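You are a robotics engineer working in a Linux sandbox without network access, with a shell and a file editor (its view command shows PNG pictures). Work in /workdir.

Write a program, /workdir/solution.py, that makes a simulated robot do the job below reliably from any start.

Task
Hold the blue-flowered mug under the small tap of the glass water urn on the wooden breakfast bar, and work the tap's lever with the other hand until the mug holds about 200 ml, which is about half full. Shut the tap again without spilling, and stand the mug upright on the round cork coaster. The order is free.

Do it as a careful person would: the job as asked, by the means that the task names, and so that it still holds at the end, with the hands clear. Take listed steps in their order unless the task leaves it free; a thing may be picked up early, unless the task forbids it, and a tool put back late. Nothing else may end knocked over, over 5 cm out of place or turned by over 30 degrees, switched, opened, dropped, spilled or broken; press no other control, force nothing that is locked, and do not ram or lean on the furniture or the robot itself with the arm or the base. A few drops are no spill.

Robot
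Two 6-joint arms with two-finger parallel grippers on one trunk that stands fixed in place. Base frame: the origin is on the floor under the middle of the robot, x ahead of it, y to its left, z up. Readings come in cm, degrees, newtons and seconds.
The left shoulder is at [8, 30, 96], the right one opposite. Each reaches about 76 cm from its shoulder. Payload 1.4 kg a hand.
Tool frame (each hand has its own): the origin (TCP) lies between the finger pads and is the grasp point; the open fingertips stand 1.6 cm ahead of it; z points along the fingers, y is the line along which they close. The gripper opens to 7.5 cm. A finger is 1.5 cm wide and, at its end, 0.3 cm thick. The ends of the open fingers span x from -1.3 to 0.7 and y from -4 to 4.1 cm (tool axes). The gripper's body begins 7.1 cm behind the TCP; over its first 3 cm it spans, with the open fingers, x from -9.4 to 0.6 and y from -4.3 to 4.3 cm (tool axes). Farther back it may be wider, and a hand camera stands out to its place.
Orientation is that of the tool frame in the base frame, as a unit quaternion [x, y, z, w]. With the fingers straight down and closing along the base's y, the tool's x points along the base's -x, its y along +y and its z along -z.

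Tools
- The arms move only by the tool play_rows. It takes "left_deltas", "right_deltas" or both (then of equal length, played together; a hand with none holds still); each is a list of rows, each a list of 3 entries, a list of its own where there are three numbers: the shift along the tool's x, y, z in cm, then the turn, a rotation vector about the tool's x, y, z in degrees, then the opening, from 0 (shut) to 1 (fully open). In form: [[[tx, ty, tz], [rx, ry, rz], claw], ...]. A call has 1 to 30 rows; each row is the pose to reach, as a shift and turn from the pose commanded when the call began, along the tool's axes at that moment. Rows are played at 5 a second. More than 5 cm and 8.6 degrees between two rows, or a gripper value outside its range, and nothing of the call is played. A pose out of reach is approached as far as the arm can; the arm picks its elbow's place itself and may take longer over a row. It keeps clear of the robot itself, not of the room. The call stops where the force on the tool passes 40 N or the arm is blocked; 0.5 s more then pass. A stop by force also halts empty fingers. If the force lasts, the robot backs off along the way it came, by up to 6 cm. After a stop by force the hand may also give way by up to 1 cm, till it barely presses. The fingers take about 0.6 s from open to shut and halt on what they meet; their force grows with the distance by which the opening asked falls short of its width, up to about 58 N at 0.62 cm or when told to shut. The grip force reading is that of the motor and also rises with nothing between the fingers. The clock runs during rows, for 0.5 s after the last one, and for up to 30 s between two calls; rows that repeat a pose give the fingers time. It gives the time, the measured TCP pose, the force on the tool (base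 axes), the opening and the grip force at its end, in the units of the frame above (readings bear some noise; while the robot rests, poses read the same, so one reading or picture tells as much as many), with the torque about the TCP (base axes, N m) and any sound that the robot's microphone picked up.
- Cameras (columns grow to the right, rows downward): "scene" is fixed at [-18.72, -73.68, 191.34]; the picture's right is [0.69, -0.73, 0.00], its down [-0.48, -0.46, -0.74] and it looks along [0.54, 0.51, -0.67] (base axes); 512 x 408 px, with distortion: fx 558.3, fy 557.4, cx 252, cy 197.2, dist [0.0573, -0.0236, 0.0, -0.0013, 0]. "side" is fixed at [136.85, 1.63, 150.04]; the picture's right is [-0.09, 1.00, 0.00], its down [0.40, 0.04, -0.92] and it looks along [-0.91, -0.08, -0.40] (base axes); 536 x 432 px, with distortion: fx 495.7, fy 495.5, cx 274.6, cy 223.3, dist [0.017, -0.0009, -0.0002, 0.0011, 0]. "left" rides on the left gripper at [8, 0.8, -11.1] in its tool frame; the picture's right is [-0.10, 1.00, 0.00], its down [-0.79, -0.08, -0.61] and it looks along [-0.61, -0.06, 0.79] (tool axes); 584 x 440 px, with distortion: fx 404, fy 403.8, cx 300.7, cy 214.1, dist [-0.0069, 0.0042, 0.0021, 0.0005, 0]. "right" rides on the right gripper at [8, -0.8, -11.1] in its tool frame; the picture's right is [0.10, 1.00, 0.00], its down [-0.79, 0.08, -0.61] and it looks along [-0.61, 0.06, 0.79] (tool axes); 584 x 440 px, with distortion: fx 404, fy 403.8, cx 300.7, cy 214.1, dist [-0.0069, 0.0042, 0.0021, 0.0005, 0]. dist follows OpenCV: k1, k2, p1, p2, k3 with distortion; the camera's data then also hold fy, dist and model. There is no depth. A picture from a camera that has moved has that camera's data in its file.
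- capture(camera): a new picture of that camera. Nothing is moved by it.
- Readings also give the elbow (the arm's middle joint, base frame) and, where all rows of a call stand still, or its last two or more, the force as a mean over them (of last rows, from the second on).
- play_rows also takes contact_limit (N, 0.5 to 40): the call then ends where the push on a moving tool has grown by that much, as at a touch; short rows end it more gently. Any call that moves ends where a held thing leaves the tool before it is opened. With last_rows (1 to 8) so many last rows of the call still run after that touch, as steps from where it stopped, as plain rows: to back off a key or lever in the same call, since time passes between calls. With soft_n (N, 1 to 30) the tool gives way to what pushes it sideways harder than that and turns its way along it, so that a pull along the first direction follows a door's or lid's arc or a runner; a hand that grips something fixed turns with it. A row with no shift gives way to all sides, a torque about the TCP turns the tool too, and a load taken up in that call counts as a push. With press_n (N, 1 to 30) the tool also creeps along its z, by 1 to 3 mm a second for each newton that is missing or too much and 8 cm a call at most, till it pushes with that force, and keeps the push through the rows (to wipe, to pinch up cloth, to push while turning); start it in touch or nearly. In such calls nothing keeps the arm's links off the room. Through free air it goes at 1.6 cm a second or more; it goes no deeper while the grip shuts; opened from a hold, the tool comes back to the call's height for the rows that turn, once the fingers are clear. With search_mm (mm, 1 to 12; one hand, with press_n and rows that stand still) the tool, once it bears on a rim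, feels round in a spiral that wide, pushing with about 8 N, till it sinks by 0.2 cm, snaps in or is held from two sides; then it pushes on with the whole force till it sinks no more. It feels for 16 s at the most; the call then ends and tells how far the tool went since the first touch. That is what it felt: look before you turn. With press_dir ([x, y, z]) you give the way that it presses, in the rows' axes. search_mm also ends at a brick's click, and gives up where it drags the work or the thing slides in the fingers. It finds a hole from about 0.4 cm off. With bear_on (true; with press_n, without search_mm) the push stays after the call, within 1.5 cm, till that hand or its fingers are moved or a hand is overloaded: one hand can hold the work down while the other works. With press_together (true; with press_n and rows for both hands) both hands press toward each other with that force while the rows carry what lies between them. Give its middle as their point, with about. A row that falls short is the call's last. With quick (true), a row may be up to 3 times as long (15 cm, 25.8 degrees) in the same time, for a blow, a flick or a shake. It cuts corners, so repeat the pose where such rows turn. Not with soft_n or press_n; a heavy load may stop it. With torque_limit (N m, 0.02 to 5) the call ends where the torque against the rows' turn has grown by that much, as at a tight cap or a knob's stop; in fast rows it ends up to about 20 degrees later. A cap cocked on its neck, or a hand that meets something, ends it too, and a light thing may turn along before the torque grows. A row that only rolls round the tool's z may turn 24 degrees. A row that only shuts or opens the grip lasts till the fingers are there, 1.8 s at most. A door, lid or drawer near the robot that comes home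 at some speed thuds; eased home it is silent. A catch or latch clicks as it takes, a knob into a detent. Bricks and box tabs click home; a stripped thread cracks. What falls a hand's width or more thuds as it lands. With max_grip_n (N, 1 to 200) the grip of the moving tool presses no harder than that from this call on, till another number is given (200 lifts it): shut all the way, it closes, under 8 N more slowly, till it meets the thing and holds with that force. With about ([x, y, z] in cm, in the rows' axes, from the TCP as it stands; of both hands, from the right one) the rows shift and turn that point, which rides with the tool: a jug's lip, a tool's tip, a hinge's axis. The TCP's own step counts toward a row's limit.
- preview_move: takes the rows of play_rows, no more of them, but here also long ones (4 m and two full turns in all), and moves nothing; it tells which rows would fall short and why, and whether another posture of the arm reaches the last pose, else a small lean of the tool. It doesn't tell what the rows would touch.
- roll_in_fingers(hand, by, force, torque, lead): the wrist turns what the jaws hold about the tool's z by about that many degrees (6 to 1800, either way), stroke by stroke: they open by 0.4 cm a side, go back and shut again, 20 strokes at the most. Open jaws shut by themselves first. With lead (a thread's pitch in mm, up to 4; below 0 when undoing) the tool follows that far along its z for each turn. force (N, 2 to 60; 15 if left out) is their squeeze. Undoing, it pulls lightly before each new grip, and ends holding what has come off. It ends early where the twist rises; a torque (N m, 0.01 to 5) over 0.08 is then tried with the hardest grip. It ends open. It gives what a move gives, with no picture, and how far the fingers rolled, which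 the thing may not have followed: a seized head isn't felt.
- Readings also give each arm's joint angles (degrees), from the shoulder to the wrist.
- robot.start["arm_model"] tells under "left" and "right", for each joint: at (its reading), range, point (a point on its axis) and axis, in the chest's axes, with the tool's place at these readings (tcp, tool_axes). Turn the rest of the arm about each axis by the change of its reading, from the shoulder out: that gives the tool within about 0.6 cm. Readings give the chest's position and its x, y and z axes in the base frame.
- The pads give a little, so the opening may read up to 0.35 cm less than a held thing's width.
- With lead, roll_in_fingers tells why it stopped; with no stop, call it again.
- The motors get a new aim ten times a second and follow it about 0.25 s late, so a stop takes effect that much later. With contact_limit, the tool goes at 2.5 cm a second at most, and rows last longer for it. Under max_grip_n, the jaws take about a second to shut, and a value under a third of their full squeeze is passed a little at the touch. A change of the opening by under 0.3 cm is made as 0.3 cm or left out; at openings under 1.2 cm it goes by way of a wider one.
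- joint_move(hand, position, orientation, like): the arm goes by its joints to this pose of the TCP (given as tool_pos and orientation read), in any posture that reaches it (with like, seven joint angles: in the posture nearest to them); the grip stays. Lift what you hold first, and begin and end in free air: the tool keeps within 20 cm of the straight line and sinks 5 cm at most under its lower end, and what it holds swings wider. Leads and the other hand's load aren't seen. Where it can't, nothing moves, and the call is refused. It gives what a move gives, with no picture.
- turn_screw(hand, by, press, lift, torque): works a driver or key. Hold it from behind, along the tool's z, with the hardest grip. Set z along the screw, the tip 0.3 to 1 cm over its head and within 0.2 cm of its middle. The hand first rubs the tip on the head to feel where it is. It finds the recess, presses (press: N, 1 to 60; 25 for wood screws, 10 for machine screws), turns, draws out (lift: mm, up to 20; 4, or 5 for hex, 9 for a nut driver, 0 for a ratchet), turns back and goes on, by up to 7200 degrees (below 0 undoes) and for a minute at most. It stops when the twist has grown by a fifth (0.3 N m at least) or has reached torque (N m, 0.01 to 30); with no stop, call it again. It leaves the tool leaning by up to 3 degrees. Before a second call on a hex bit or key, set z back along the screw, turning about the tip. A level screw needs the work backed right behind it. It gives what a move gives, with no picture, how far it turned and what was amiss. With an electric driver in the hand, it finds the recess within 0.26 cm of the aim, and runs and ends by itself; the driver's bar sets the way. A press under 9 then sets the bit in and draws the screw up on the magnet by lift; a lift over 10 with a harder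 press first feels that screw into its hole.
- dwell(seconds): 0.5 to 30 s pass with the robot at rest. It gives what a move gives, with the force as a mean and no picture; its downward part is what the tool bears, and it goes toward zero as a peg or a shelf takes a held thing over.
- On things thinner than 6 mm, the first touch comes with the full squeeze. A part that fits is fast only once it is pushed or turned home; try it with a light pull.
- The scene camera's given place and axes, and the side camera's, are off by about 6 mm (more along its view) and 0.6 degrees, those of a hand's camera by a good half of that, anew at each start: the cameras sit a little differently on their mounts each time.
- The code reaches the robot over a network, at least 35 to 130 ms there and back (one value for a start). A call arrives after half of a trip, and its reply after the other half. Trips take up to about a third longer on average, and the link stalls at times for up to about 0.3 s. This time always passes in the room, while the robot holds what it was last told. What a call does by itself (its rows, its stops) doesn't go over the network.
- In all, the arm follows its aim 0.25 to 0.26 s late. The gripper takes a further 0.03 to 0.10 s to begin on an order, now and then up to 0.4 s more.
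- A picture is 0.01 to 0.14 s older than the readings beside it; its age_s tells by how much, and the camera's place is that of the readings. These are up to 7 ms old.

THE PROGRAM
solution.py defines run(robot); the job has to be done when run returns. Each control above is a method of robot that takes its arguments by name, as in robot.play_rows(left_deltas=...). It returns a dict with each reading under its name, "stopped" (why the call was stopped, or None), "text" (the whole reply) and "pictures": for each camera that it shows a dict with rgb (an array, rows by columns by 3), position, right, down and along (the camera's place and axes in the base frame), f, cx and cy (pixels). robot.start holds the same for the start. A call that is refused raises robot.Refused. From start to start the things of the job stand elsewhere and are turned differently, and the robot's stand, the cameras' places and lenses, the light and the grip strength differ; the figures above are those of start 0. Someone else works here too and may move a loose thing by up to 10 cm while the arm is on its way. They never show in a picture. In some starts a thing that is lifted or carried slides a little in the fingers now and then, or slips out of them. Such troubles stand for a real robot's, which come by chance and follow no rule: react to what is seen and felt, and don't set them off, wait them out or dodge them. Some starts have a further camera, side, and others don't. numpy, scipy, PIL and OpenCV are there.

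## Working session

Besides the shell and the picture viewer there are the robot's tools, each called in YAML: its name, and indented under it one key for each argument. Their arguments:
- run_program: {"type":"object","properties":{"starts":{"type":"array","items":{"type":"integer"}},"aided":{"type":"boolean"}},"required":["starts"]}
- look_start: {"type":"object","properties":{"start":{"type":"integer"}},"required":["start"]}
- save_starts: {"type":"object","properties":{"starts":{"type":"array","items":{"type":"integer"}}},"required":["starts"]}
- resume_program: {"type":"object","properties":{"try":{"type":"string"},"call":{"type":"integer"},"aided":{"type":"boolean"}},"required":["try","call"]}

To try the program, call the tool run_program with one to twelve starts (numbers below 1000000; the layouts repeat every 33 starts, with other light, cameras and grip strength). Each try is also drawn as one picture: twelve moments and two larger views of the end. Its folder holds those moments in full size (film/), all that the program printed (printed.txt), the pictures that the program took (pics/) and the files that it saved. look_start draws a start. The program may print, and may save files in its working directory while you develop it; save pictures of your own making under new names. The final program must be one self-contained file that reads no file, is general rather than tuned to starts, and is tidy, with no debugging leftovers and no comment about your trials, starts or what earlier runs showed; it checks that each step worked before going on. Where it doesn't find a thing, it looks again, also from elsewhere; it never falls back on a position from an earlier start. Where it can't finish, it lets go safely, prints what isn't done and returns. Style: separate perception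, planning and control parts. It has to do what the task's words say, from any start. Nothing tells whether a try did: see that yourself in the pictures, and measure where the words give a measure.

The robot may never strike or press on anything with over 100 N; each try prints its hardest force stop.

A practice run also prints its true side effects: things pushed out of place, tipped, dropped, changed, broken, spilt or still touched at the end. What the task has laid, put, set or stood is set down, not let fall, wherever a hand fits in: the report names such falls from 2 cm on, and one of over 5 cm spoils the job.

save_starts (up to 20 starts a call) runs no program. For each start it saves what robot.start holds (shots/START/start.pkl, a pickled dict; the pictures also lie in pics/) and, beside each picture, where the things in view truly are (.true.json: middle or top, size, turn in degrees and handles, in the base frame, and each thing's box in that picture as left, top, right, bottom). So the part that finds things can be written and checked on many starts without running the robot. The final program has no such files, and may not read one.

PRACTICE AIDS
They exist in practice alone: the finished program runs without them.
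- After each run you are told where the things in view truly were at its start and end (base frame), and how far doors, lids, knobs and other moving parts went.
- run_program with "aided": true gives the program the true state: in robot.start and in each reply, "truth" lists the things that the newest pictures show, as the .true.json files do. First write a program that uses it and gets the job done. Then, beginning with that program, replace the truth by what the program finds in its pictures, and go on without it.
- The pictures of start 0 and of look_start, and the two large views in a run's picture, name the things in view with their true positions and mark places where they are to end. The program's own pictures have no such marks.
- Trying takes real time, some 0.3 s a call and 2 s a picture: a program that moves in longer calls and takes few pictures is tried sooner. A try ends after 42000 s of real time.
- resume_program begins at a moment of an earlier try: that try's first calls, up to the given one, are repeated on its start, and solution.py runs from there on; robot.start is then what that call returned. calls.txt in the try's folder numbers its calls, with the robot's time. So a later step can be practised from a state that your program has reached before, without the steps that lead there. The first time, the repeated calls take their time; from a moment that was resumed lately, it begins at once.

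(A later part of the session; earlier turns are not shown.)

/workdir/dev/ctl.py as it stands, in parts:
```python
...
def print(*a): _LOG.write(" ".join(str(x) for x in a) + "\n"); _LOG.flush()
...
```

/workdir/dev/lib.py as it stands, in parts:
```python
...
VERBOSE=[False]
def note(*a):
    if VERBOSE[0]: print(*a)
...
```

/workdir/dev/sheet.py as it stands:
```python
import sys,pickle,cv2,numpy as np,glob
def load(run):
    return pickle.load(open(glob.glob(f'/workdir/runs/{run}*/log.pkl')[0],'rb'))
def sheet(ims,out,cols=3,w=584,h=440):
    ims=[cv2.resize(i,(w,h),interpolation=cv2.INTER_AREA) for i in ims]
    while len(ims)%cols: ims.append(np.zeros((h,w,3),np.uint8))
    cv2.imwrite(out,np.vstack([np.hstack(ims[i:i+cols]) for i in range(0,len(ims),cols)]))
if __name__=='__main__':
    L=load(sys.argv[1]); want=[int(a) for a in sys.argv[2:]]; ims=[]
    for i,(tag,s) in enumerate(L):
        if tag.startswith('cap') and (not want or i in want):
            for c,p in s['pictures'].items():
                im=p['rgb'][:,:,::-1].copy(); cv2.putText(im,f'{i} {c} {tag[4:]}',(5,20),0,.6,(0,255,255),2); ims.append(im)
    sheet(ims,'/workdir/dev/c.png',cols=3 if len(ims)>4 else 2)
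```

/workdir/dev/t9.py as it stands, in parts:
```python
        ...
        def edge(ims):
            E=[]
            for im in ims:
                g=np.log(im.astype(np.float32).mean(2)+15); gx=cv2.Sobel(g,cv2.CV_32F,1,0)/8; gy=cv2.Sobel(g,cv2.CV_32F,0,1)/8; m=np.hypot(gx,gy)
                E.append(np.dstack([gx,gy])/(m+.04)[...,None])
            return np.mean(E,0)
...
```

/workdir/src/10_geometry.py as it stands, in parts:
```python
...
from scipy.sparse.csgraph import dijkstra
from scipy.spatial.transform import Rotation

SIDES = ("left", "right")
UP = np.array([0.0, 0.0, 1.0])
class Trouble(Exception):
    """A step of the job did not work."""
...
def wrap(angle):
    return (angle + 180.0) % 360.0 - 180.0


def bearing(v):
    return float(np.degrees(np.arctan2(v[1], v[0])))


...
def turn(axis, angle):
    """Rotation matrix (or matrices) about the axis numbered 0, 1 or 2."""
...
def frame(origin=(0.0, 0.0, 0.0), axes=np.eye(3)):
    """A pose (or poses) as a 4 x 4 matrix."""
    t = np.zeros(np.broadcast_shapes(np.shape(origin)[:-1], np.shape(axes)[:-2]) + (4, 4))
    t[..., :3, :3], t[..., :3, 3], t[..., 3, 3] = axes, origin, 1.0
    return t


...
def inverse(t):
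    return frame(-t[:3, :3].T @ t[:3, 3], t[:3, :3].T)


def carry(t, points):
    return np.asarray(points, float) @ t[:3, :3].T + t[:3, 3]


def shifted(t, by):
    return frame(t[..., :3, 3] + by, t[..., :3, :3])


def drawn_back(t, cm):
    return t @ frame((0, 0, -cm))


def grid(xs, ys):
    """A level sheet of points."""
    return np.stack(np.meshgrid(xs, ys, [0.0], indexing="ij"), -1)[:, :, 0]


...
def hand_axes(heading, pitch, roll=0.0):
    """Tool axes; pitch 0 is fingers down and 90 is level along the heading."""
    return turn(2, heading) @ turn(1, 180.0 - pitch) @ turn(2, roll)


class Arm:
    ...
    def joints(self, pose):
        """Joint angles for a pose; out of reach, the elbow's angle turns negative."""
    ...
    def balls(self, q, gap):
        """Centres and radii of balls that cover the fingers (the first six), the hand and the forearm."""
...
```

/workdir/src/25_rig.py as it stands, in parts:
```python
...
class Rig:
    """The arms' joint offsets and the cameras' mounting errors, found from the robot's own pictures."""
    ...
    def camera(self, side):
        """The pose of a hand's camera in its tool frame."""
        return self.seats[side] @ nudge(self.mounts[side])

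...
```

View /workdir/runs/012_start3/film.png

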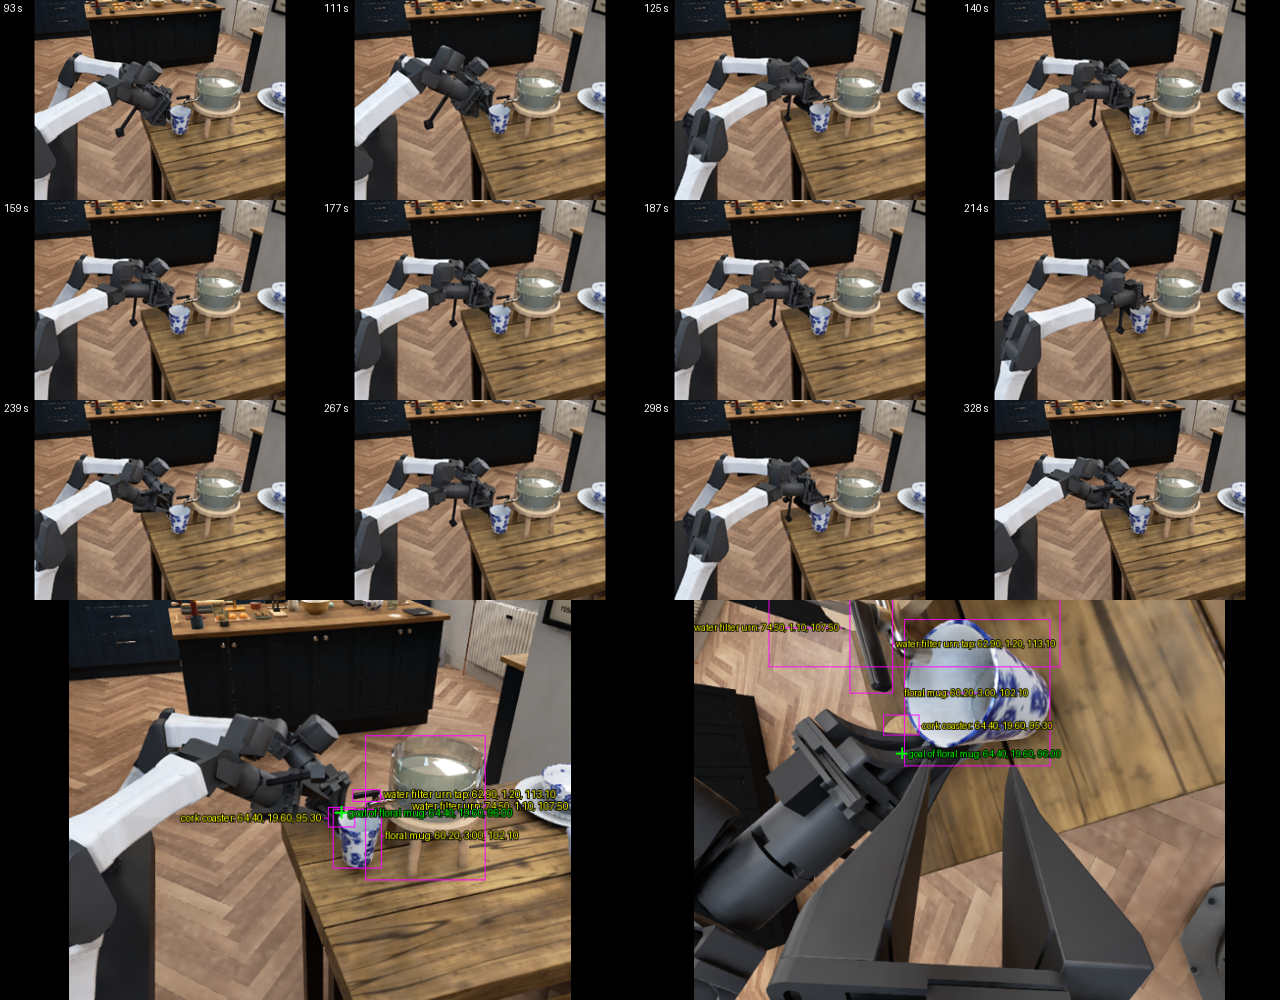

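```bash
cd /workdir && cat > src/50_planning.py <<'E'


# =====================================================================
# Planning: room, free moves and places to look from
# =====================================================================

OPENING = 4.4
RESTS = {side: frame((31.5, y, 110.0), hand_axes(0, 45)) for side, y in zip(SIDES, (41.0, -41.0))}


def other(side):
    return SIDES[1 - SIDES.index(side)]


def from_box(points, low, high):
    beyond = np.maximum(np.subtract(low, points), points - high)
    return np.linalg.norm(np.maximum(beyond, 0), axis=-1) + np.minimum(beyond.max(-1), 0)


def from_drum(points, radius, height):
    return from_box(np.stack([np.hypot(points[..., 0], points[..., 1]), points[..., 2]], -1), (-radius, 0), (radius, height))


def from_balls(centres, radii):
    """An obstacle made of balls."""
    return lambda points: (cdist(points.reshape(-1, 3), centres) - radii).min(1).reshape(points.shape[:-1])


@dataclass
class Scene:
    """Where things were last seen. The methods are obstacles: they tell how far points are from a thing."""
    bar: Bar
    urn: np.ndarray
    coaster: np.ndarray
    mug: np.ndarray

    def from_furniture(self, points):
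        slab = from_box(carry(inverse(self.bar.pose), points), (-200, -BAR_WIDTH / 2, -100), (0, BAR_WIDTH / 2, 0.3))
        return np.minimum(slab, from_drum(carry(inverse(self.urn), points) - URN_AXIS, STAND_RADIUS, GLASS_TOP))

    def from_tap(self, points):
        local = carry(inverse(self.urn), points)
        return np.minimum(from_box(local, (-3, -0.8, SPOUT[2]), (2.2, 0.8, LEVER_HEIGHT)),
                          from_box(local, (-1, -0.5, LEVER_HEIGHT - 0.5), (LEVER_LENGTH, 0.5, LEVER_HEIGHT + 0.5)))

    def from_mug(self, points):
        local = carry(inverse(self.mug), points)
        return np.minimum(from_drum(local, MUG_RIM, MUG_HEIGHT), from_box(local, (0, -0.6, 2.0), (8.2, 0.6, 9.5)))


def clearance(arm, q, obstacles, gap=OPENING):
    centres, radii = arm.balls(q, gap)
    return np.min([(obstacle(centres) - radii).min(-1) for obstacle in obstacles], 0)


def strain(slack, room):
    """0 for an arm at ease; it rises towards joint limits and obstacles, and is infinite too near them."""
    value = np.maximum(0, (14 - slack) / 6) ** 2 + np.maximum(0, (3.5 - room) / 1.5) ** 2
    return np.where((slack > 2) & (room > 0.5), value, np.inf)


def strain_at(arm, poses, obstacles, gap=OPENING):
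    q = arm.joints(poses)
    slack, room = arm.slack(q), np.zeros(q.shape[:-1])
    if (slack > 2).any():
        room[slack > 2] = clearance(arm, q[slack > 2], obstacles, gap)
    return strain(slack, room)


def travel(a, b):
    return np.linalg.norm((a - b) * (1, 1, 0.7, 0.4, 0.4, 0.3), axis=-1)


def way_back(previous, node):
    """The nodes of a shortest path, from its source to the node."""
    nodes = [node]
    while previous[nodes[-1]] >= 0:
        nodes.append(previous[nodes[-1]])
    return nodes[::-1]


def plan_route(arm, start, goal, rest, obstacles, gap):
    """Joint angles at the corners of a way for the empty hand, drawing back or rising where it has to."""
    dodges = ((5, 0), (12, 0), (0, 6), (6, 6), (13, 8), (5, 16))
    poses = [start, goal, rest] + [shifted(drawn_back(end, back), up * UP) for end in (start, goal) for back, up in dodges]
    q = arm.joints(np.array(poses))
    a, b = np.triu_indices(len(q), 1)
    steps = q[a, None] + (q[b] - q[a])[:, None] * np.linspace(0, 1, 30)[:, None]
    room, slack = clearance(arm, steps, obstacles, gap), arm.slack(steps)
    tightest = min(1.0, room[0, 0] - 0.3, room[0, -1] - 0.3)
    free = (room.min(1) > tightest) & (slack.min(1) > min(1.0, slack[0, 0] - 0.5, slack[0, -1] - 0.5))
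    cost = 4 + travel(q[a], q[b]) * (1 + (np.maximum(0, 4 - room) ** 2).mean(1))
    graph = sparse.csr_matrix((cost[free], (a[free], b[free])), shape=(len(q), len(q)))
    far, previous = dijkstra(graph, directed=False, indices=0, return_predecessors=True)
    if np.isinf(far[1]):
        raise Trouble("there is no free way for the hand")
    return q[way_back(previous, 1)]


def plan_vantages(arm, camera, near, target, obstacles, screens, distance, elevation):
    """Tool poses from which the camera sees the target past the screens and the fingers, each from its own bearing, best first."""
    azimuths, rises, spans = np.meshgrid(np.arange(0, 360, 15.0), elevation + np.arange(-14, 8, 7.0),
                                         distance * np.array([0.9, 1.05, 1.25, 1.5]), indexing="ij")
    facing = turn(2, azimuths + 90) @ turn(0, -90 - rises)
    eyes = target - spans[..., None] * facing[..., 2]
    cameras = frame(eyes[..., None, :], facing[..., None, :, :] @ turn(2, np.arange(0, 360, 15.0)) @ turn(0, -13.0))
    poses = cameras @ inverse(camera)
    sights = target + (eyes - target)[..., None, :] * np.linspace(0.1, 1, 19)[:, None]
    hidden = np.maximum(0, 3.5 - np.min([screen(sights).min(-1) for screen in screens], 0))
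    cost = np.where(hidden < 3, hidden ** 2, np.inf) + ((rises - elevation) / 6) ** 2 + (4 * (spans / distance - 1)) ** 2
    cost = cost[..., None] + strain_at(arm, poses, obstacles) + travel(arm.joints(poses), near) / 25
    cost, poses = cost.reshape(len(cost), -1), poses.reshape(len(cost), -1, 4, 4)
    return [poses[k, cost[k].argmin()] for k in np.argsort(cost.min(1)) if np.isfinite(cost[k].min())]


# =====================================================================
# Planning: grips, the station at the tap, and the mug's way
# =====================================================================

LIFT = 1.6
FILL_SPOT = np.array([3.0, 0.0, LIFT])
YAWS = np.arange(0, 360, 15.0)


@dataclass(frozen=True)
class Grip:
    """A hold on the mug: by the handle (flank 0), or by the wall at the rim to the hand's left (1) or right (-1)."""
    side: str
    pitch: float
    flank: int = 0
    heading: float = 180.0  # the hand's, counted from the handle's bearing

    def tool(self):
        """The tool's pose in the mug's frame."""
        if self.flank == 0:
            return frame((6.3, 0.0, 6.8), hand_axes(180, self.pitch))
        place = (0.6, 3.75 * self.flank, 9.0 + 0.02 * (self.pitch - 50))
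        return frame(axes=turn(2, self.heading)) @ frame(place, turn(0, -5.0 * self.flank) @ hand_axes(0, self.pitch))

    def fits(self):
        """Whether the handle is where this grip needs it."""
        return self.heading == 180 if self.flank == 0 else abs(wrap(self.heading + 100 * self.flank)) > 50

    def risk(self):
        return abs(self.pitch - 55) / 10 if self.flank == 0 else 1.5 + (self.pitch - 50) / 5


HANDLE_GRIPS = [Grip(side, pitch) for side in SIDES for pitch in (45, 55, 65)]
RIM_GRIPS = [Grip(side, pitch, flank, 0.0) for side in SIDES for pitch in (50, 60, 68) for flank in (1, -1)]


def hover(grasp):
    """Just short of a grasp on the mug, with the fingertips over its rim."""
    return shifted(drawn_back(grasp, 2.0), 3.2 * UP)


def stand_off(grasp):
    """Far enough from a grasp for the hand's camera to show the whole mug."""
    return shifted(drawn_back(grasp, 10.0), 0.5 * UP)


@dataclass
class Station:
    """How the one hand holds the mug under the tap and the other turns the lever."""
    grip: Grip
    yaw: float  # the handle's bearing in the urn's frame
    pitch: float
    angle: float

    def mug(self, urn):
        return urn @ frame(FILL_SPOT, turn(2, self.yaw))

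    def lever(self, urn, angle):
        """The tool's pose on the lever when that stands open by the angle."""
        return urn @ frame(axes=turn(2, angle)) @ frame((3.3, 0.0, LEVER_HEIGHT + 0.25), hand_axes(180, self.pitch))


def plan_station(arms, scene):
    """The easiest station; the hand nearer the coaster is preferred for the mug."""
    best = (np.inf, None)
    yaws = np.arange(-120, 121, 5.0)
    for grip, pitch, angle in itertools.product(HANDLE_GRIPS, (60, 70, 80, 90), (35, 27, 20)):
        holder, worker = arms[grip.side], arms[other(grip.side)]
        station = Station(grip, yaws, pitch, angle)
        turning = station.lever(scene.urn, np.linspace(-3, angle, 5))
        turning = np.concatenate([turning, drawn_back(turning[:1], 5.0)])
        cost = strain_at(worker, turning, [scene.from_furniture], 3.0).max()
        if np.isfinite(cost):
            centres, radii = worker.balls(worker.joints(turning), 2.0)
            swept = from_balls(centres.reshape(-1, 3), np.tile(radii, len(turning)))
            cost = cost + strain_at(holder, station.mug(scene.urn) @ grip.tool(), [scene.from_furniture, scene.from_tap, swept], 1.0)
            cost += grip.risk() + abs(pitch - 80) / 10 + (35 - angle) / 8
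            cost += 5 * (np.linalg.norm(holder.base - scene.coaster) > np.linalg.norm(worker.base - scene.coaster))
            if cost.min() < best[0]:
                best = (cost.min(), replace(station, yaw=yaws[cost.argmin()]))
    if best[1] is None:
        raise Trouble("the hands cannot both reach the tap")
    note("   station", best)
    return best[1]


class Roadmap:
    """The ways in which the mug can be carried over the bar, set down and taken again by either hand.

    Its nodes are (grip, the hand's heading from the handle, place, the mug's yaw) for a held mug, then (place, yaw)
    for a standing one. Place 0 and yaw 0 are the mug's present ones, and place 1 is the goal.
    """

    def __init__(self, arms, scene, goal, full):
        self.scene = scene
        self.grips = HANDLE_GRIPS + RIM_GRIPS
        places = carry(scene.urn, grid(np.arange(-15.0, 24, 3.5), np.arange(-35.0, 36, 3.5))).reshape(-1, 3)
        places = places[(scene.bar.inset(places) > 3.5) & (scene.from_furniture(places + 6 * UP) > MUG_RIM + 1)
                        & (np.linalg.norm(places - scene.coaster, axis=1) > COASTER_RADIUS + MUG_FOOT)]
        self.places = np.vstack([scene.mug[:3, 3], goal, places])
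        self.places[:, 2] = scene.urn[2, 3]
        self.yaws = bearing(scene.mug[:3, 0]) + YAWS
        carrying, changing = np.moveaxis(np.array([self.costs(arms, grip, full) for grip in self.grips]), 1, 0)
        self.held = np.arange(carrying.size, dtype=np.int32).reshape(carrying.shape)
        self.standing = carrying.size + self.held[0, 0]
        spans = cdist(self.places, self.places)
        off_coaster = np.linalg.norm(self.places - scene.coaster, axis=1)
        reach = np.where(off_coaster < COASTER_RADIUS + MUG_FOOT, 12.0, 5.2)
        a, b = np.nonzero(np.triu(spans < np.maximum(reach, reach[:, None])))
        edges = [(self.held, np.broadcast_to(self.standing, self.held.shape), changing)]
        for step in (-1, 0, 1):
            length = np.hypot(spans[a, b], 2.5 * step)[:, None].astype(np.float32) + 0.01
            cost = length * (carrying[:, :, a] + np.roll(carrying, step, -1)[:, :, b]) / 2
            edges.append((self.held[:, :, a], np.roll(self.held, step, -1)[:, :, b], cost))
        first, second, cost = (np.concatenate([edge[k][np.isfinite(edge[2])] for edge in edges]) for k in range(3))
        self.graph = sparse.csr_matrix((cost, (first, second)), shape=(self.standing.max() + 1,) * 2)

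    def costs(self, arms, grip, full):
        """What a centimetre of carrying costs with the grip, and what taking or leaving the mug does."""
        scene, arm, idle = self.scene, arms[grip.side], arms[other(grip.side)]
        obstacles = [scene.from_furniture, scene.from_tap, from_balls(*idle.balls(idle.joints(RESTS[other(grip.side)]), OPENING))]
        grasps = frame(self.places[:, None], turn(2, self.yaws)) @ grip.tool()
        inset = scene.bar.inset(self.places)
        carrying = 1 + strain_at(arm, shifted(grasps, LIFT * UP), obstacles, 1.0) + np.maximum(0, 5 - inset)[:, None] / 2
        if grip.flank:
            carrying[2:][scene.from_furniture(self.places[2:] + 9 * UP) < 8] = np.inf
        changing = np.max([strain_at(arm, poses, obstacles) for poses in (grasps, hover(grasps), stand_off(grasps))], 0)
        changing = 40 + 15 * (changing + grip.risk() + 10 * (full and grip.flank != 0))
        changing[2:] += 15 * np.maximum(0, 7 - inset[2:, None])
        changing[2:][(inset[2:] < 4.5) | (np.linalg.norm(self.places[2:] - scene.coaster, axis=1) < 9.5)] = np.inf
        carrying[0] = np.minimum(carrying[0], 20)
        costs = np.full((2, len(YAWS)) + carrying.shape, np.inf, np.float32)
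        for k, heading in enumerate(YAWS):
            if replace(grip, heading=heading).fits():
                costs[:, k] = np.roll([carrying, changing], -k if grip.flank else 0, -1)
        return costs

    def nodes(self, grip):
        """The nodes of a mug held with the grip, by place and yaw."""
        kind = self.grips.index(replace(grip, heading=0.0) if grip.flank else grip)
        return self.held[kind, list(YAWS).index(grip.heading)]

    def first_leg(self, grip, goals):
        """From the present grip (None for a standing mug) towards the cheapest of the goal nodes.

        Returns the grip for the first leg, the mug's poses along it, and whether it ends at the goal.
        """
        source = self.standing[0, 0] if grip is None else self.nodes(grip)[0, 0]
        far, previous = dijkstra(self.graph, directed=False, indices=source, return_predecessors=True)
        goals = np.ravel(goals)
        if np.isinf(far[goals].min()):
            raise Trouble("the hands have no way to bring the mug there")
        way = way_back(previous, goals[far[goals].argmin()])
        legs = [list(nodes) for held, nodes in itertools.groupby(way, lambda node: node < self.held.size) if held]
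        kinds, headings, places, yaws = np.unravel_index(legs[0], self.held.shape)
        note("   legs", round(far[goals].min()), [(lambda k, h, p, y: (self.grips[k[0]].side[0], self.grips[k[0]].pitch, self.grips[k[0]].flank, int(YAWS[h[0]]), self.places[p[-1], :2].round().tolist(), round(wrap(self.yaws[y[-1]]))))(*np.unravel_index(leg, self.held.shape)) for leg in legs])
        poses = frame(self.places[places], turn(2, self.yaws[yaws]))
        return replace(self.grips[kinds[0]], heading=YAWS[headings[0]]), list(poses), len(legs) == 1
E
sed -i 's/^from scipy.spatial.transform import Rotation/from scipy.spatial.distance import cdist\nfrom scipy.spatial.transform import Rotation/' src/10_geometry.py
cat > dev/t41.py <<'E'
exec(open('/workdir/dev/lib.py').read())
S=pickle.load(open('/workdir/dev/scenes.pkl','rb'))
want=[int(a) for a in sys.argv[1:]] or sorted(S)
for k in want:
    name,bp,u,c,m=S[k]
    s0=pickle.load(open(f'/workdir/shots/{k}/start.pkl','rb')); rig=Rig(s0)
    off,rig.mounts,_=pickle.load(open(f'/workdir/dev/cache/{name}.pkl','rb'))
    for s in SIDES: rig.arms[s].offsets=off[s]
    sc=Scene(Bar(bp),u,c,m); VERBOSE[0]=True; print('layout',k); t0=time.time()
    try:
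        st=plan_station(rig.arms,sc); t1=time.time()
        goal=st.mug(u); rm=Roadmap(rig.arms,sc,goal[:3,3],False)
        y=np.abs(wrap(rm.yaws-bearing(goal[:3,0]))).argmin()
        rm.first_leg(None,rm.nodes(st.grip)[1,y]); t2=time.time()
        sc.mug=goal; rm=Roadmap(rig.arms,sc,c,True); rm.first_leg(st.grip,rm.standing[1])
        h,w=rig.arms[st.grip.side],other(st.grip.side); hb=from_balls(*h.balls(h.joints(goal@st.grip.tool()),1.0)); t3=time.time()
        ob=[sc.from_furniture,sc.from_tap,sc.from_mug,hb]; pre=drawn_back(st.lever(u,0),4.5); arm=rig.arms[w]
        V=plan_vantages(arm,rig.camera(w),arm.joints(pre),carry(goal,(0,0,10)),ob,[sc.from_furniture,hb],24,50)
        def d(P):
            e=carry(inverse(u),(P@rig.camera(w))[:3,3])-FILL_SPOT-10*UP; return (round(bearing(e)),round(np.degrees(np.arcsin(e[2]/np.linalg.norm(e)))),round(np.linalg.norm(e)))
        r=plan_route(arm,V[0],pre,RESTS[w],ob,3.0); r2=plan_route(arm,RESTS[w],V[0],RESTS[w],ob,3.0)
        print('   vantages',[d(P) for P in V[:4]],len(r),len(r2),f'times {t1-t0:.1f} {t2-t1:.1f} {time.time()-t3:.1f}',len(rm.places))
    except Trouble as e: print('   TROUBLE',e)
E
python3 dev/t41.py 2>&1 | sed 's/np.float64//g'
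```

```text
layout 0
   station ((1.3513640455289144), Station(grip=Grip(side='left', pitch=65, flank=0, heading=180.0), yaw=(-75.0), pitch=80, angle=35))
   legs 250 [('r', 50, 1, 330, [55.0, -6.0], 97), ('l', 65, 0, 180, [58.0, -13.0], 112)]
   legs 84 [('l', 65, 0, 180, [70.0, 11.0], 135)]
   vantages [(30, 50, 25), (15, 50, 25), (45, 50, 25), (0, 50, 25)] 3 2 times 0.1 0.5 0.1 60
layout 1
   station ((1.2512997544027034), Station(grip=Grip(side='left', pitch=65, flank=0, heading=180.0), yaw=(-75.0), pitch=80, angle=35))
   legs 214 [('r', 50, -1, 285, [53.0, -6.0], 121), ('l', 65, 0, 180, [59.0, 1.0], 106)]
   legs 71 [('l', 65, 0, 180, [50.0, 14.0], 120)]
   vantages [(45, 50, 25), (60, 50, 25), (30, 50, 25), (15, 50, 25)] 3 2 times 0.1 0.5 0.1 78
layout 2
   station ((1.0714297331671951), Station(grip=Grip(side='left', pitch=65, flank=0, heading=180.0), yaw=(-85.0), pitch=80, angle=35))
   legs 202 [('r', 55, 0, 180, [53.0, -23.0], 149), ('l', 65, 0, 180, [53.0, -9.0], 89)]
   legs 75 [('l', 65, 0, 180, [60.0, 8.0], 111)]
   vantages [(29, 50, 25), (44, 50, 25), (14, 50, 25), (-1, 50, 25)] 3 2 times 0.1 0.3 0.1 49
layout 3
   station ((1.7664586949253156), Station(grip=Grip(side='left', pitch=65, flank=0, heading=180.0), yaw=(-70.0), pitch=80, angle=35))
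   legs 164 [('r', 55, 0, 180, [59.0, -9.0], 158), ('l', 65, 0, 180, [62.0, 1.0], 113)]
   legs 76 [('l', 65, 0, 180, [64.0, 20.0], 125)]
   vantages [(30, 50, 25), (45, 50, 25), (15, 50, 25), (60, 43, 25)] 3 2 times 0.0 0.3 0.1 66
layout 4
   station ((2.962669506441055), Station(grip=Grip(side='left', pitch=65, flank=0, heading=180.0), yaw=(-75.0), pitch=90, angle=35))
   legs 176 [('r', 55, 0, 180, [60.0, -2.0], -172), ('l', 65, 0, 180, [56.0, 12.0], 98)]
   legs 70 [('l', 65, 0, 180, [49.0, 24.0], 134)]
   vantages [(31, 43, 25), (46, 43, 25), (61, 50, 25), (76, 43, 25)] 3 2 times 0.1 0.4 0.1 66
layout 5
   station ((0.8287415931448391), Station(grip=Grip(side='left', pitch=55, flank=0, heading=180.0), yaw=(-90.0), pitch=80, angle=35))
   legs 223 [('r', 50, -1, 255, [53.0, -13.0], 154), ('l', 55, 0, 180, [49.0, 1.0], 94)]
   legs 71 [('l', 55, 0, 180, [56.0, 22.0], 135)]
   vantages [(30, 50, 25), (45, 50, 25), (15, 50, 25), (60, 50, 25)] 3 2 times 0.1 0.2 0.1 36
layout 6
   station ((1.9859141401225595), Station(grip=Grip(side='left', pitch=65, flank=0, heading=180.0), yaw=(-70.0), pitch=80, angle=35))
   legs 159 [('r', 55, 0, 180, [58.0, -18.0], 147), ('l', 65, 0, 180, [61.0, -11.0], 117)]
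   legs 87 [('l', 65, 0, 180, [74.0, 15.0], 140)]
   vantages [(30, 50, 25), (45, 50, 25), (15, 50, 25), (60, 50, 25)] 3 2 times 0.1 0.4 0.1 62
layout 7
   station ((3.7063161132176288), Station(grip=Grip(side='left', pitch=65, flank=0, heading=180.0), yaw=(-60.0), pitch=80, angle=35))
   legs 163 [('r', 55, 0, 180, [63.0, -11.0], 160), ('l', 65, 0, 180, [66.0, -4.0], 115)]
   legs 74 [('l', 65, 0, 180, [67.0, 15.0], 135)]
   vantages [(15, 50, 25), (30, 43, 25), (45, 43, 25), (0, 43, 25)] 3 2 times 0.0 0.4 0.1 77
layout 8
   station ((8.235667080516546), Station(grip=Grip(side='right', pitch=65, flank=0, heading=180.0), yaw=(100.0), pitch=80, angle=27))
   legs 298 [('r', 60, 1, 90, [53.0, -19.0], -122), ('r', 65, 0, 180, [60.0, -7.0], -122)]
   legs 198 [('r', 65, 0, 180, [62.0, 0.0], 176), ('l', 65, 0, 180, [75.0, 13.0], 176)]
   vantages [(-1, 50, 25), (29, 43, 25), (-16, 43, 25), (14, 50, 25)] 3 2 times 0.0 0.3 0.1 61
layout 9
   station ((1.7664586949253418), Station(grip=Grip(side='left', pitch=65, flank=0, heading=180.0), yaw=(-70.0), pitch=80, angle=35))
   legs 311 [('r', 50, 1, 105, [54.0, -21.0], -123), ('r', 55, 0, 180, [54.0, -14.0], 162), ('l', 65, 0, 180, [61.0, -4.0], 102)]
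   legs 74 [('l', 65, 0, 180, [63.0, 14.0], 124)]
   vantages [(31, 50, 25), (16, 50, 25), (46, 50, 25), (1, 50, 25)] 3 2 times 0.1 0.4 0.1 76
layout 10
   station ((10.898979677786805), Station(grip=Grip(side='right', pitch=65, flank=0, heading=180.0), yaw=(70.0), pitch=60, angle=20))
   TROUBLE the hands have no way to bring the mug there
layout 11
   station ((2.6028584467262386), Station(grip=Grip(side='left', pitch=65, flank=0, heading=180.0), yaw=(-65.0), pitch=80, angle=35))
   legs 305 [('r', 50, 1, 120, [58.0, -22.0], -130), ('r', 55, 0, 180, [58.0, -11.0], 155), ('l', 65, 0, 180, [64.0, -3.0], 110)]
   legs 81 [('l', 65, 0, 180, [73.0, 19.0], 146)]
   vantages [(44, 50, 25), (59, 50, 25), (29, 43, 25), (-1, 50, 25)] 3 2 times 0.0 0.4 0.1 80
layout 12
   station ((6.251299754402691), Station(grip=Grip(side='left', pitch=65, flank=0, heading=180.0), yaw=(-75.0), pitch=80, angle=35))
   legs 403 [('r', 50, -1, 0, [54.0, -33.0], 32), ('r', 50, -1, 270, [50.0, -23.0], 122), ('l', 65, 0, 180, [53.0, -19.0], 107)]
   legs 78 [('l', 65, 0, 180, [63.0, -2.0], 120)]
   vantages [(30, 50, 25), (15, 50, 25), (45, 50, 25), (0, 50, 25)] 3 2 times 0.1 0.3 0.1 47
layout 13
   station ((1.8082714130226272), Station(grip=Grip(side='left', pitch=65, flank=0, heading=180.0), yaw=(-70.0), pitch=80, angle=35))
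   legs 97 [('l', 65, 0, 180, [61.0, 2.0], 103)]
   legs 67 [('l', 65, 0, 180, [55.0, 11.0], 124)]
   vantages [(31, 50, 25), (46, 50, 25), (16, 50, 25), (61, 50, 25)] 3 2 times 0.1 0.3 0.1 64
layout 14
   station ((0.8287415931448452), Station(grip=Grip(side='left', pitch=55, flank=0, heading=180.0), yaw=(-90.0), pitch=80, angle=35))
   legs 169 [('r', 55, 0, 180, [53.0, -9.0], 169), ('l', 55, 0, 180, [49.0, 1.0], 94)]
   legs 70 [('l', 55, 0, 180, [53.0, 24.0], 136)]
   vantages [(29, 50, 25), (44, 50, 25), (14, 50, 25), (59, 50, 25)] 3 2 times 0.1 0.3 0.1 39
layout 16
   station ((0.7055056982939929), Station(grip=Grip(side='left', pitch=55, flank=0, heading=180.0), yaw=(-95.0), pitch=80, angle=35))
   TROUBLE the hands have no way to bring the mug there
layout 17
   station ((1.1100884999779663), Station(grip=Grip(side='left', pitch=65, flank=0, heading=180.0), yaw=(-80.0), pitch=80, angle=35))
   legs 241 [('r', 50, 1, 330, [54.0, -7.0], 98), ('l', 65, 0, 180, [57.0, -3.0], 98)]
   legs 75 [('l', 65, 0, 180, [50.0, 14.0], 115)]
   vantages [(45, 50, 25), (30, 50, 25), (60, 50, 25), (15, 50, 25)] 3 2 times 0.1 0.4 0.1 66
layout 18
   station ((8.217203360973427), Station(grip=Grip(side='right', pitch=65, flank=0, heading=180.0), yaw=(105.0), pitch=80, angle=35))
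   legs 320 [('r', 50, 1, 330, [48.0, -14.0], 103), ('l', 55, 0, 180, [57.0, 1.0], 178), ('r', 65, 0, 180, [57.0, 1.0], -122)]
   legs 176 [('r', 65, 0, 180, [57.0, 1.0], 165), ('l', 55, 0, 180, [70.0, 17.0], 150)]
   vantages [(0, 50, 25), (-15, 50, 25), (15, 50, 25), (30, 50, 25)] 3 2 times 0.1 0.2 0.1 41
layout 19
   station ((8.217203360973455), Station(grip=Grip(side='right', pitch=65, flank=0, heading=180.0), yaw=(105.0), pitch=80, angle=35))
   legs 216 [('r', 50, 1, 105, [43.0, -13.0], -115), ('r', 65, 0, 180, [52.0, -7.0], -115)]
   legs 170 [('r', 65, 0, 180, [60.0, 5.0], -179), ('l', 55, 0, 180, [69.0, 12.0], -179)]
   vantages [(-16, 50, 25), (-31, 50, 25), (-1, 50, 25), (14, 50, 25)] 3 2 times 0.1 0.4 0.1 62
layout 23
   station ((1.0728770340681948), Station(grip=Grip(side='left', pitch=65, flank=0, heading=180.0), yaw=(-90.0), pitch=80, angle=35))
   legs 314 [('r', 50, 1, 120, [50.0, -23.0], -123), ('r', 55, 0, 180, [50.0, -12.0], 177), ('l', 65, 0, 180, [50.0, -9.0], 87)]
   legs 77 [('l', 65, 0, 180, [53.0, 12.0], 118)]
   vantages [(32, 50, 25), (17, 50, 25), (47, 50, 25), (2, 50, 25)] 3 2 times 0.1 0.3 0.1 47
layout 27
   station ((8.217203360973407), Station(grip=Grip(side='right', pitch=65, flank=0, heading=180.0), yaw=(105.0), pitch=80, angle=35))
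   legs 223 [('r', 50, -1, 240, [51.0, -25.0], 150), ('r', 65, 0, 180, [55.0, -5.0], -120)]
   legs 184 [('r', 65, 0, 180, [55.0, -5.0], 167), ('l', 55, 0, 180, [70.0, 8.0], 167)]
   vantages [(-2, 50, 25), (13, 50, 25), (-17, 50, 25), (28, 50, 25)] 3 2 times 0.1 0.2 0.1 38
layout 29
   station ((1.1100884999779579), Station(grip=Grip(side='left', pitch=65, flank=0, heading=180.0), yaw=(-80.0), pitch=80, angle=35))
   TROUBLE the hands have no way to bring the mug there
layout 30
   station ((1.1100884999779557), Station(grip=Grip(side='left', pitch=65, flank=0, heading=180.0), yaw=(-80.0), pitch=80, angle=35))
   legs 163 [('r', 55, 0, 180, [52.0, -18.0], 150), ('l', 65, 0, 180, [55.0, -7.0], 105)]
   legs 77 [('l', 65, 0, 180, [59.0, 13.0], 114)]
   vantages [(31, 50, 25), (16, 50, 25), (46, 50, 25), (1, 50, 25)] 3 2 times 0.1 0.4 0.1 60
layout 31
   station ((1.1100884999779523), Station(grip=Grip(side='left', pitch=65, flank=0, heading=180.0), yaw=(-80.0), pitch=80, angle=35))
   legs 371 [('r', 60, 1, 105, [58.0, -19.0], -125), ('r', 55, 0, 180, [58.0, -9.0], 175), ('l', 65, 0, 180, [57.0, -2.0], 100)]
   legs 74 [('l', 65, 0, 180, [50.0, 13.0], 116)]
   vantages [(29, 50, 25), (44, 50, 25), (14, 50, 25), (59, 50, 25)] 3 2 times 0.1 0.4 0.1 70
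```

```bash
cd /workdir && cat > dev/t42.py <<'E'
exec(open('/workdir/dev/lib.py').read())
S=pickle.load(open('/workdir/dev/scenes.pkl','rb'))
k=10
name,bp,u,c,m=S[k]
s0=pickle.load(open(f'/workdir/shots/{k}/start.pkl','rb')); rig=Rig(s0)
off,rig.mounts,_=pickle.load(open(f'/workdir/dev/cache/{name}.pkl','rb'))
for s in SIDES: rig.arms[s].offsets=off[s]
print(off, rig.arms['right'].limits.T, rig.arms['right'].links, rig.arms['right'].tool)
sc=Scene(Bar(bp),u,c,m); R=rig.arms['right']; Lf=rig.arms['left']
for p in (60,70,80,90):
    st=Station(None,0,p,35); q=R.joints(st.lever(u,np.array([-3.,35]))); print(p,q[0],R.slack(q), R.joints(drawn_back(st.lever(u,0),5)))
for p in (50,60,68,75):
  for fl in (1,-1):
    g=Grip('right',p,fl,0.0); G=frame(m[:3,3],turn(2,np.arange(-15,76,15.)))@g.tool()
    print(p,fl,R.slack(R.joints(G)),clearance(R,R.joints(G),[sc.from_furniture]),R.slack(R.joints(hover(G))))
LY=pickle.load(open('/workdir/dev/layouts.pkl','rb'))
for k in sorted(LY):
    if k not in S: print(k,LY[k][0],LY[k][1],None if LY[k][2] is None else (LY[k][2][:2,3],bearing(LY[k][2][:3,0])),LY[k][3])
E
python3 dev/t42.py
```

```text
{'left': array([-0.37,  0.06, -0.01, -2.07,  0.7 ,  2.06]), 'right': array([ 0.09,  0.25,  0.1 ,  1.74, -0.57,  0.35])} [[-148.    -88.02  -11.73  -74.24  -88.   -118.  ]
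 [ 148.    117.98  161.27  101.76   88.    118.  ]] [26.4  25.23  7.41] [ 4.39 -0.   16.63]
60 [ 51.28  98.56 -85.22 121.81 -45.15  35.47] [-73.59 -47.51] [ 54.17  92.75 -80.43 122.74 -45.07  35.36]
70 [ 52.77  93.48 -71.1  100.98 -51.54  27.27] [-59.47 -24.34] [ 56.05  86.13 -62.47  99.9  -51.78  27.53]
80 [ 53.97  88.29 -54.43  74.38 -56.29  15.32] [-42.8    7.87] [ 57.53  78.08 -38.81  69.23 -56.82  15.64]
90 [ 54.8   83.52 -35.71  42.2  -58.47  -0.  ] [-24.08  18.96] [ 58.49  54.46  20.42  15.12 -59.16  -0.  ]
50 1 [-79.47 -67.41 -57.41 -50.38 -47.61 -50.12 -58.01] [-0.21 -0.93 -0.33  1.    1.47  0.93 -0.75] [-83.97 -71.41 -61.19 -54.34 -52.13 -55.43 -64.15]
50 -1 [-51.12 -47.67 -49.58 -55.96 -65.53 -77.28 -90.58] [1.86 2.15 1.66 0.54 0.2  0.98 3.77] [-56.57 -52.3  -53.6  -59.74 -69.46 -81.67 -95.6 ]
60 1 [-66.29 -51.27 -38.29 -28.88 -26.07 -31.86 -44.85] [ 0.13 -0.18  1.77  3.36  5.1   4.66  2.55] [-70.08 -54.33 -41.03 -31.93 -30.06 -36.92 -50.86]
60 -1 [-33.66 -26.47 -27.84 -36.35 -48.87 -63.58 -80.12] [ 2.34  3.44  4.74  4.49  2.5  -0.23  0.14] [-38.89 -30.65 -31.02 -39.09 -51.84 -67.22 -84.68]
68 1 [-54.58 -36.5  -19.08  -9.29  -0.83 -15.26 -31.85] [-1.88  0.53  2.59  3.1   3.96  5.89  5.12] [-57.56 -38.47 -19.81 -10.7   -8.85 -18.12 -37.86]
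68 -1 [-17.04  -4.64  -7.14 -17.49 -33.42 -51.42 -70.41] [ 2.9   4.    4.32  5.6   5.1   2.45 -0.66] [-20.02 -10.28  -9.3  -18.18 -35.24 -54.21 -74.46]
75 1 [-43.48 -21.04   4.5   12.26  13.1    7.97 -18.18] [-1.58  0.95  2.09  2.44  2.95  4.66  6.48] [-45.45 -21.4    5.55  12.95  13.24   6.41 -23.05]
75 -1 [  5.95  12.71  12.77   6.76 -18.11 -39.86 -60.78] [2.44 2.44 2.8  4.44 6.27 4.83 1.69] [  3.43  12.69  13.4    7.71 -18.11 -41.57 -64.12]
15 [ 54.84 -17.81 100.  ] -97.0 None [68.7 19.9 95.3]
20 [ 60.71 -21.97 100.  ] -149.0 (array([53.3, -4. ]), 180.0) [52.6 14.6 95.3]
21 [ 55.13 -27.88 100.  ] -21.0 None [71.8  9.3 95.3]
22 [ 61.85 -14.75 100.  ] 167.0 (array([56.2,  6. ]), 180.0) [53.3 23.7 95.3]
24 [ 63.94 -21.88 100.  ] 166.0 (array([62.5,  1. ]), 180.0) [71.8 22.4 95.3]
25 [ 56.4  -18.22 100.  ] -26.0 (array([49.6,  1. ]), 180.0) [53.2 18.9 95.3]
26 [ 53.73 -29.35 100.  ] 10.0 (array([59.5, -1.9]), 180.0) [64.4 14.9 95.3]
28 [ 65.39 -20.41 100.  ] 174.0 (array([53.2, -4. ]), 180.0) [57.4 17.  95.3]
32 [ 66.68 -22.11 100.  ] 171.0 None [55.6 20.4 95.3]
```

```bash
cd /workdir && python3 - <<'E'
import re
p='src/50_planning.py'; s=open(p).read()
s=s.replace("grid(np.arange(-15.0, 24, 3.5), np.arange(-35.0, 36, 3.5))","grid(FILL_SPOT[0] + 3.5 * np.arange(-5, 6), 3.5 * np.arange(-10, 11))")
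s=s.replace("(scene.bar.inset(places) > 3.5)","(scene.bar.inset(places) > 1.0)")
s=s.replace("np.maximum(0, 5 - inset)[:, None] / 2","np.maximum(0, 5 - inset)[:, None] ** 2 / 2")
s=s.replace("for pitch in (50, 60, 68) for flank","for pitch in (50, 62, 74) for flank")
s=s.replace("9.0 + 0.02 * (self.pitch - 50))","9.0 + 0.03 * (self.pitch - 50))")
s=s.replace("""            carrying[2:][scene.from_furniture(self.places[2:] + 9 * UP) < 8] = np.inf
""","""            carrying += 3 * (scene.from_furniture(self.places + 9 * UP) < 7.5)[:, None]
""")
open(p,'w').write(s)
E
python3 dev/t41.py 5 10 16 29 8 12 31 2>&1 | sed 's/np.float64//g'
```

```text
layout 5
   station ((0.8287415931448391), Station(grip=Grip(side='left', pitch=55, flank=0, heading=180.0), yaw=(-90.0), pitch=80, angle=35))
   legs 240 [('r', 50, -1, 255, [52.0, -13.0], 154), ('l', 55, 0, 180, [49.0, 1.0], 94)]
   legs 80 [('l', 55, 0, 180, [56.0, 22.0], 135)]
   vantages [(30, 50, 25), (45, 50, 25), (15, 50, 25), (60, 50, 25)] 3 2 times 0.1 0.3 0.1 39
layout 10
   station ((10.898979677786805), Station(grip=Grip(side='right', pitch=65, flank=0, heading=180.0), yaw=(70.0), pitch=60, angle=20))
   legs 529 [('r', 74, 1, 30, [53.0, 10.0], -23), ('l', 50, -1, 30, [53.0, 10.0], -98), ('r', 65, 0, 180, [57.0, 17.0], -113)]
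   legs 167 [('r', 65, 0, 180, [57.0, 17.0], -156), ('l', 55, 0, 180, [69.0, 35.0], -171)]
   vantages [(-29, 50, 25), (-44, 50, 25), (-14, 50, 25), (16, 50, 25)] 3 2 times 0.1 0.7 0.1 91
layout 16
   station ((0.7055056982939929), Station(grip=Grip(side='left', pitch=55, flank=0, heading=180.0), yaw=(-95.0), pitch=80, angle=35))
   legs 416 [('r', 50, -1, 330, [50.0, -15.0], 86), ('r', 50, -1, 270, [50.0, -15.0], 146), ('l', 55, 0, 180, [47.0, 2.0], 86)]
   legs 102 [('l', 55, 0, 180, [54.0, 20.0], 130)]
   vantages [(30, 50, 25), (45, 50, 25), (15, 50, 25), (60, 50, 25)] 3 2 times 0.1 0.3 0.1 38
layout 29
   station ((1.1100884999779579), Station(grip=Grip(side='left', pitch=65, flank=0, heading=180.0), yaw=(-80.0), pitch=80, angle=35))
   legs 387 [('r', 50, 1, 150, [61.0, -28.0], -138), ('r', 55, 0, 180, [55.0, -9.0], 162), ('l', 65, 0, 180, [55.0, -9.0], 102)]
   legs 123 [('l', 65, 0, 180, [69.0, 10.0], 130)]
   vantages [(30, 50, 25), (15, 50, 25), (45, 50, 25), (0, 50, 25)] 3 2 times 0.1 0.3 0.1 43
layout 8
   station ((8.235667080516546), Station(grip=Grip(side='right', pitch=65, flank=0, heading=180.0), yaw=(100.0), pitch=80, angle=27))
   legs 305 [('r', 62, 1, 90, [52.0, -19.0], -122), ('r', 65, 0, 180, [60.0, -7.0], -122)]
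   legs 199 [('r', 65, 0, 180, [62.0, 1.0], 176), ('l', 65, 0, 180, [75.0, 13.0], 176)]
   vantages [(-1, 50, 25), (29, 43, 25), (-16, 43, 25), (14, 50, 25)] 3 2 times 0.0 0.5 0.1 85
layout 12
   station ((6.251299754402691), Station(grip=Grip(side='left', pitch=65, flank=0, heading=180.0), yaw=(-75.0), pitch=80, angle=35))
   legs 407 [('r', 50, -1, 0, [53.0, -33.0], 32), ('r', 50, 1, 330, [53.0, -5.0], 107), ('l', 65, 0, 180, [53.0, -19.0], 107)]
   legs 78 [('l', 65, 0, 180, [63.0, -2.0], 120)]
   vantages [(30, 50, 25), (15, 50, 25), (45, 50, 25), (0, 50, 25)] 3 2 times 0.0 0.5 0.1 73
layout 31
   station ((1.1100884999779523), Station(grip=Grip(side='left', pitch=65, flank=0, heading=180.0), yaw=(-80.0), pitch=80, angle=35))
   legs 382 [('r', 62, 1, 105, [58.0, -19.0], -125), ('r', 55, 0, 180, [57.0, -12.0], 175), ('l', 65, 0, 180, [57.0, -2.0], 100)]
   legs 74 [('l', 65, 0, 180, [50.0, 13.0], 116)]
   vantages [(29, 50, 25), (44, 50, 25), (14, 50, 25), (59, 50, 25)] 3 2 times 0.1 0.5 0.1 88
```

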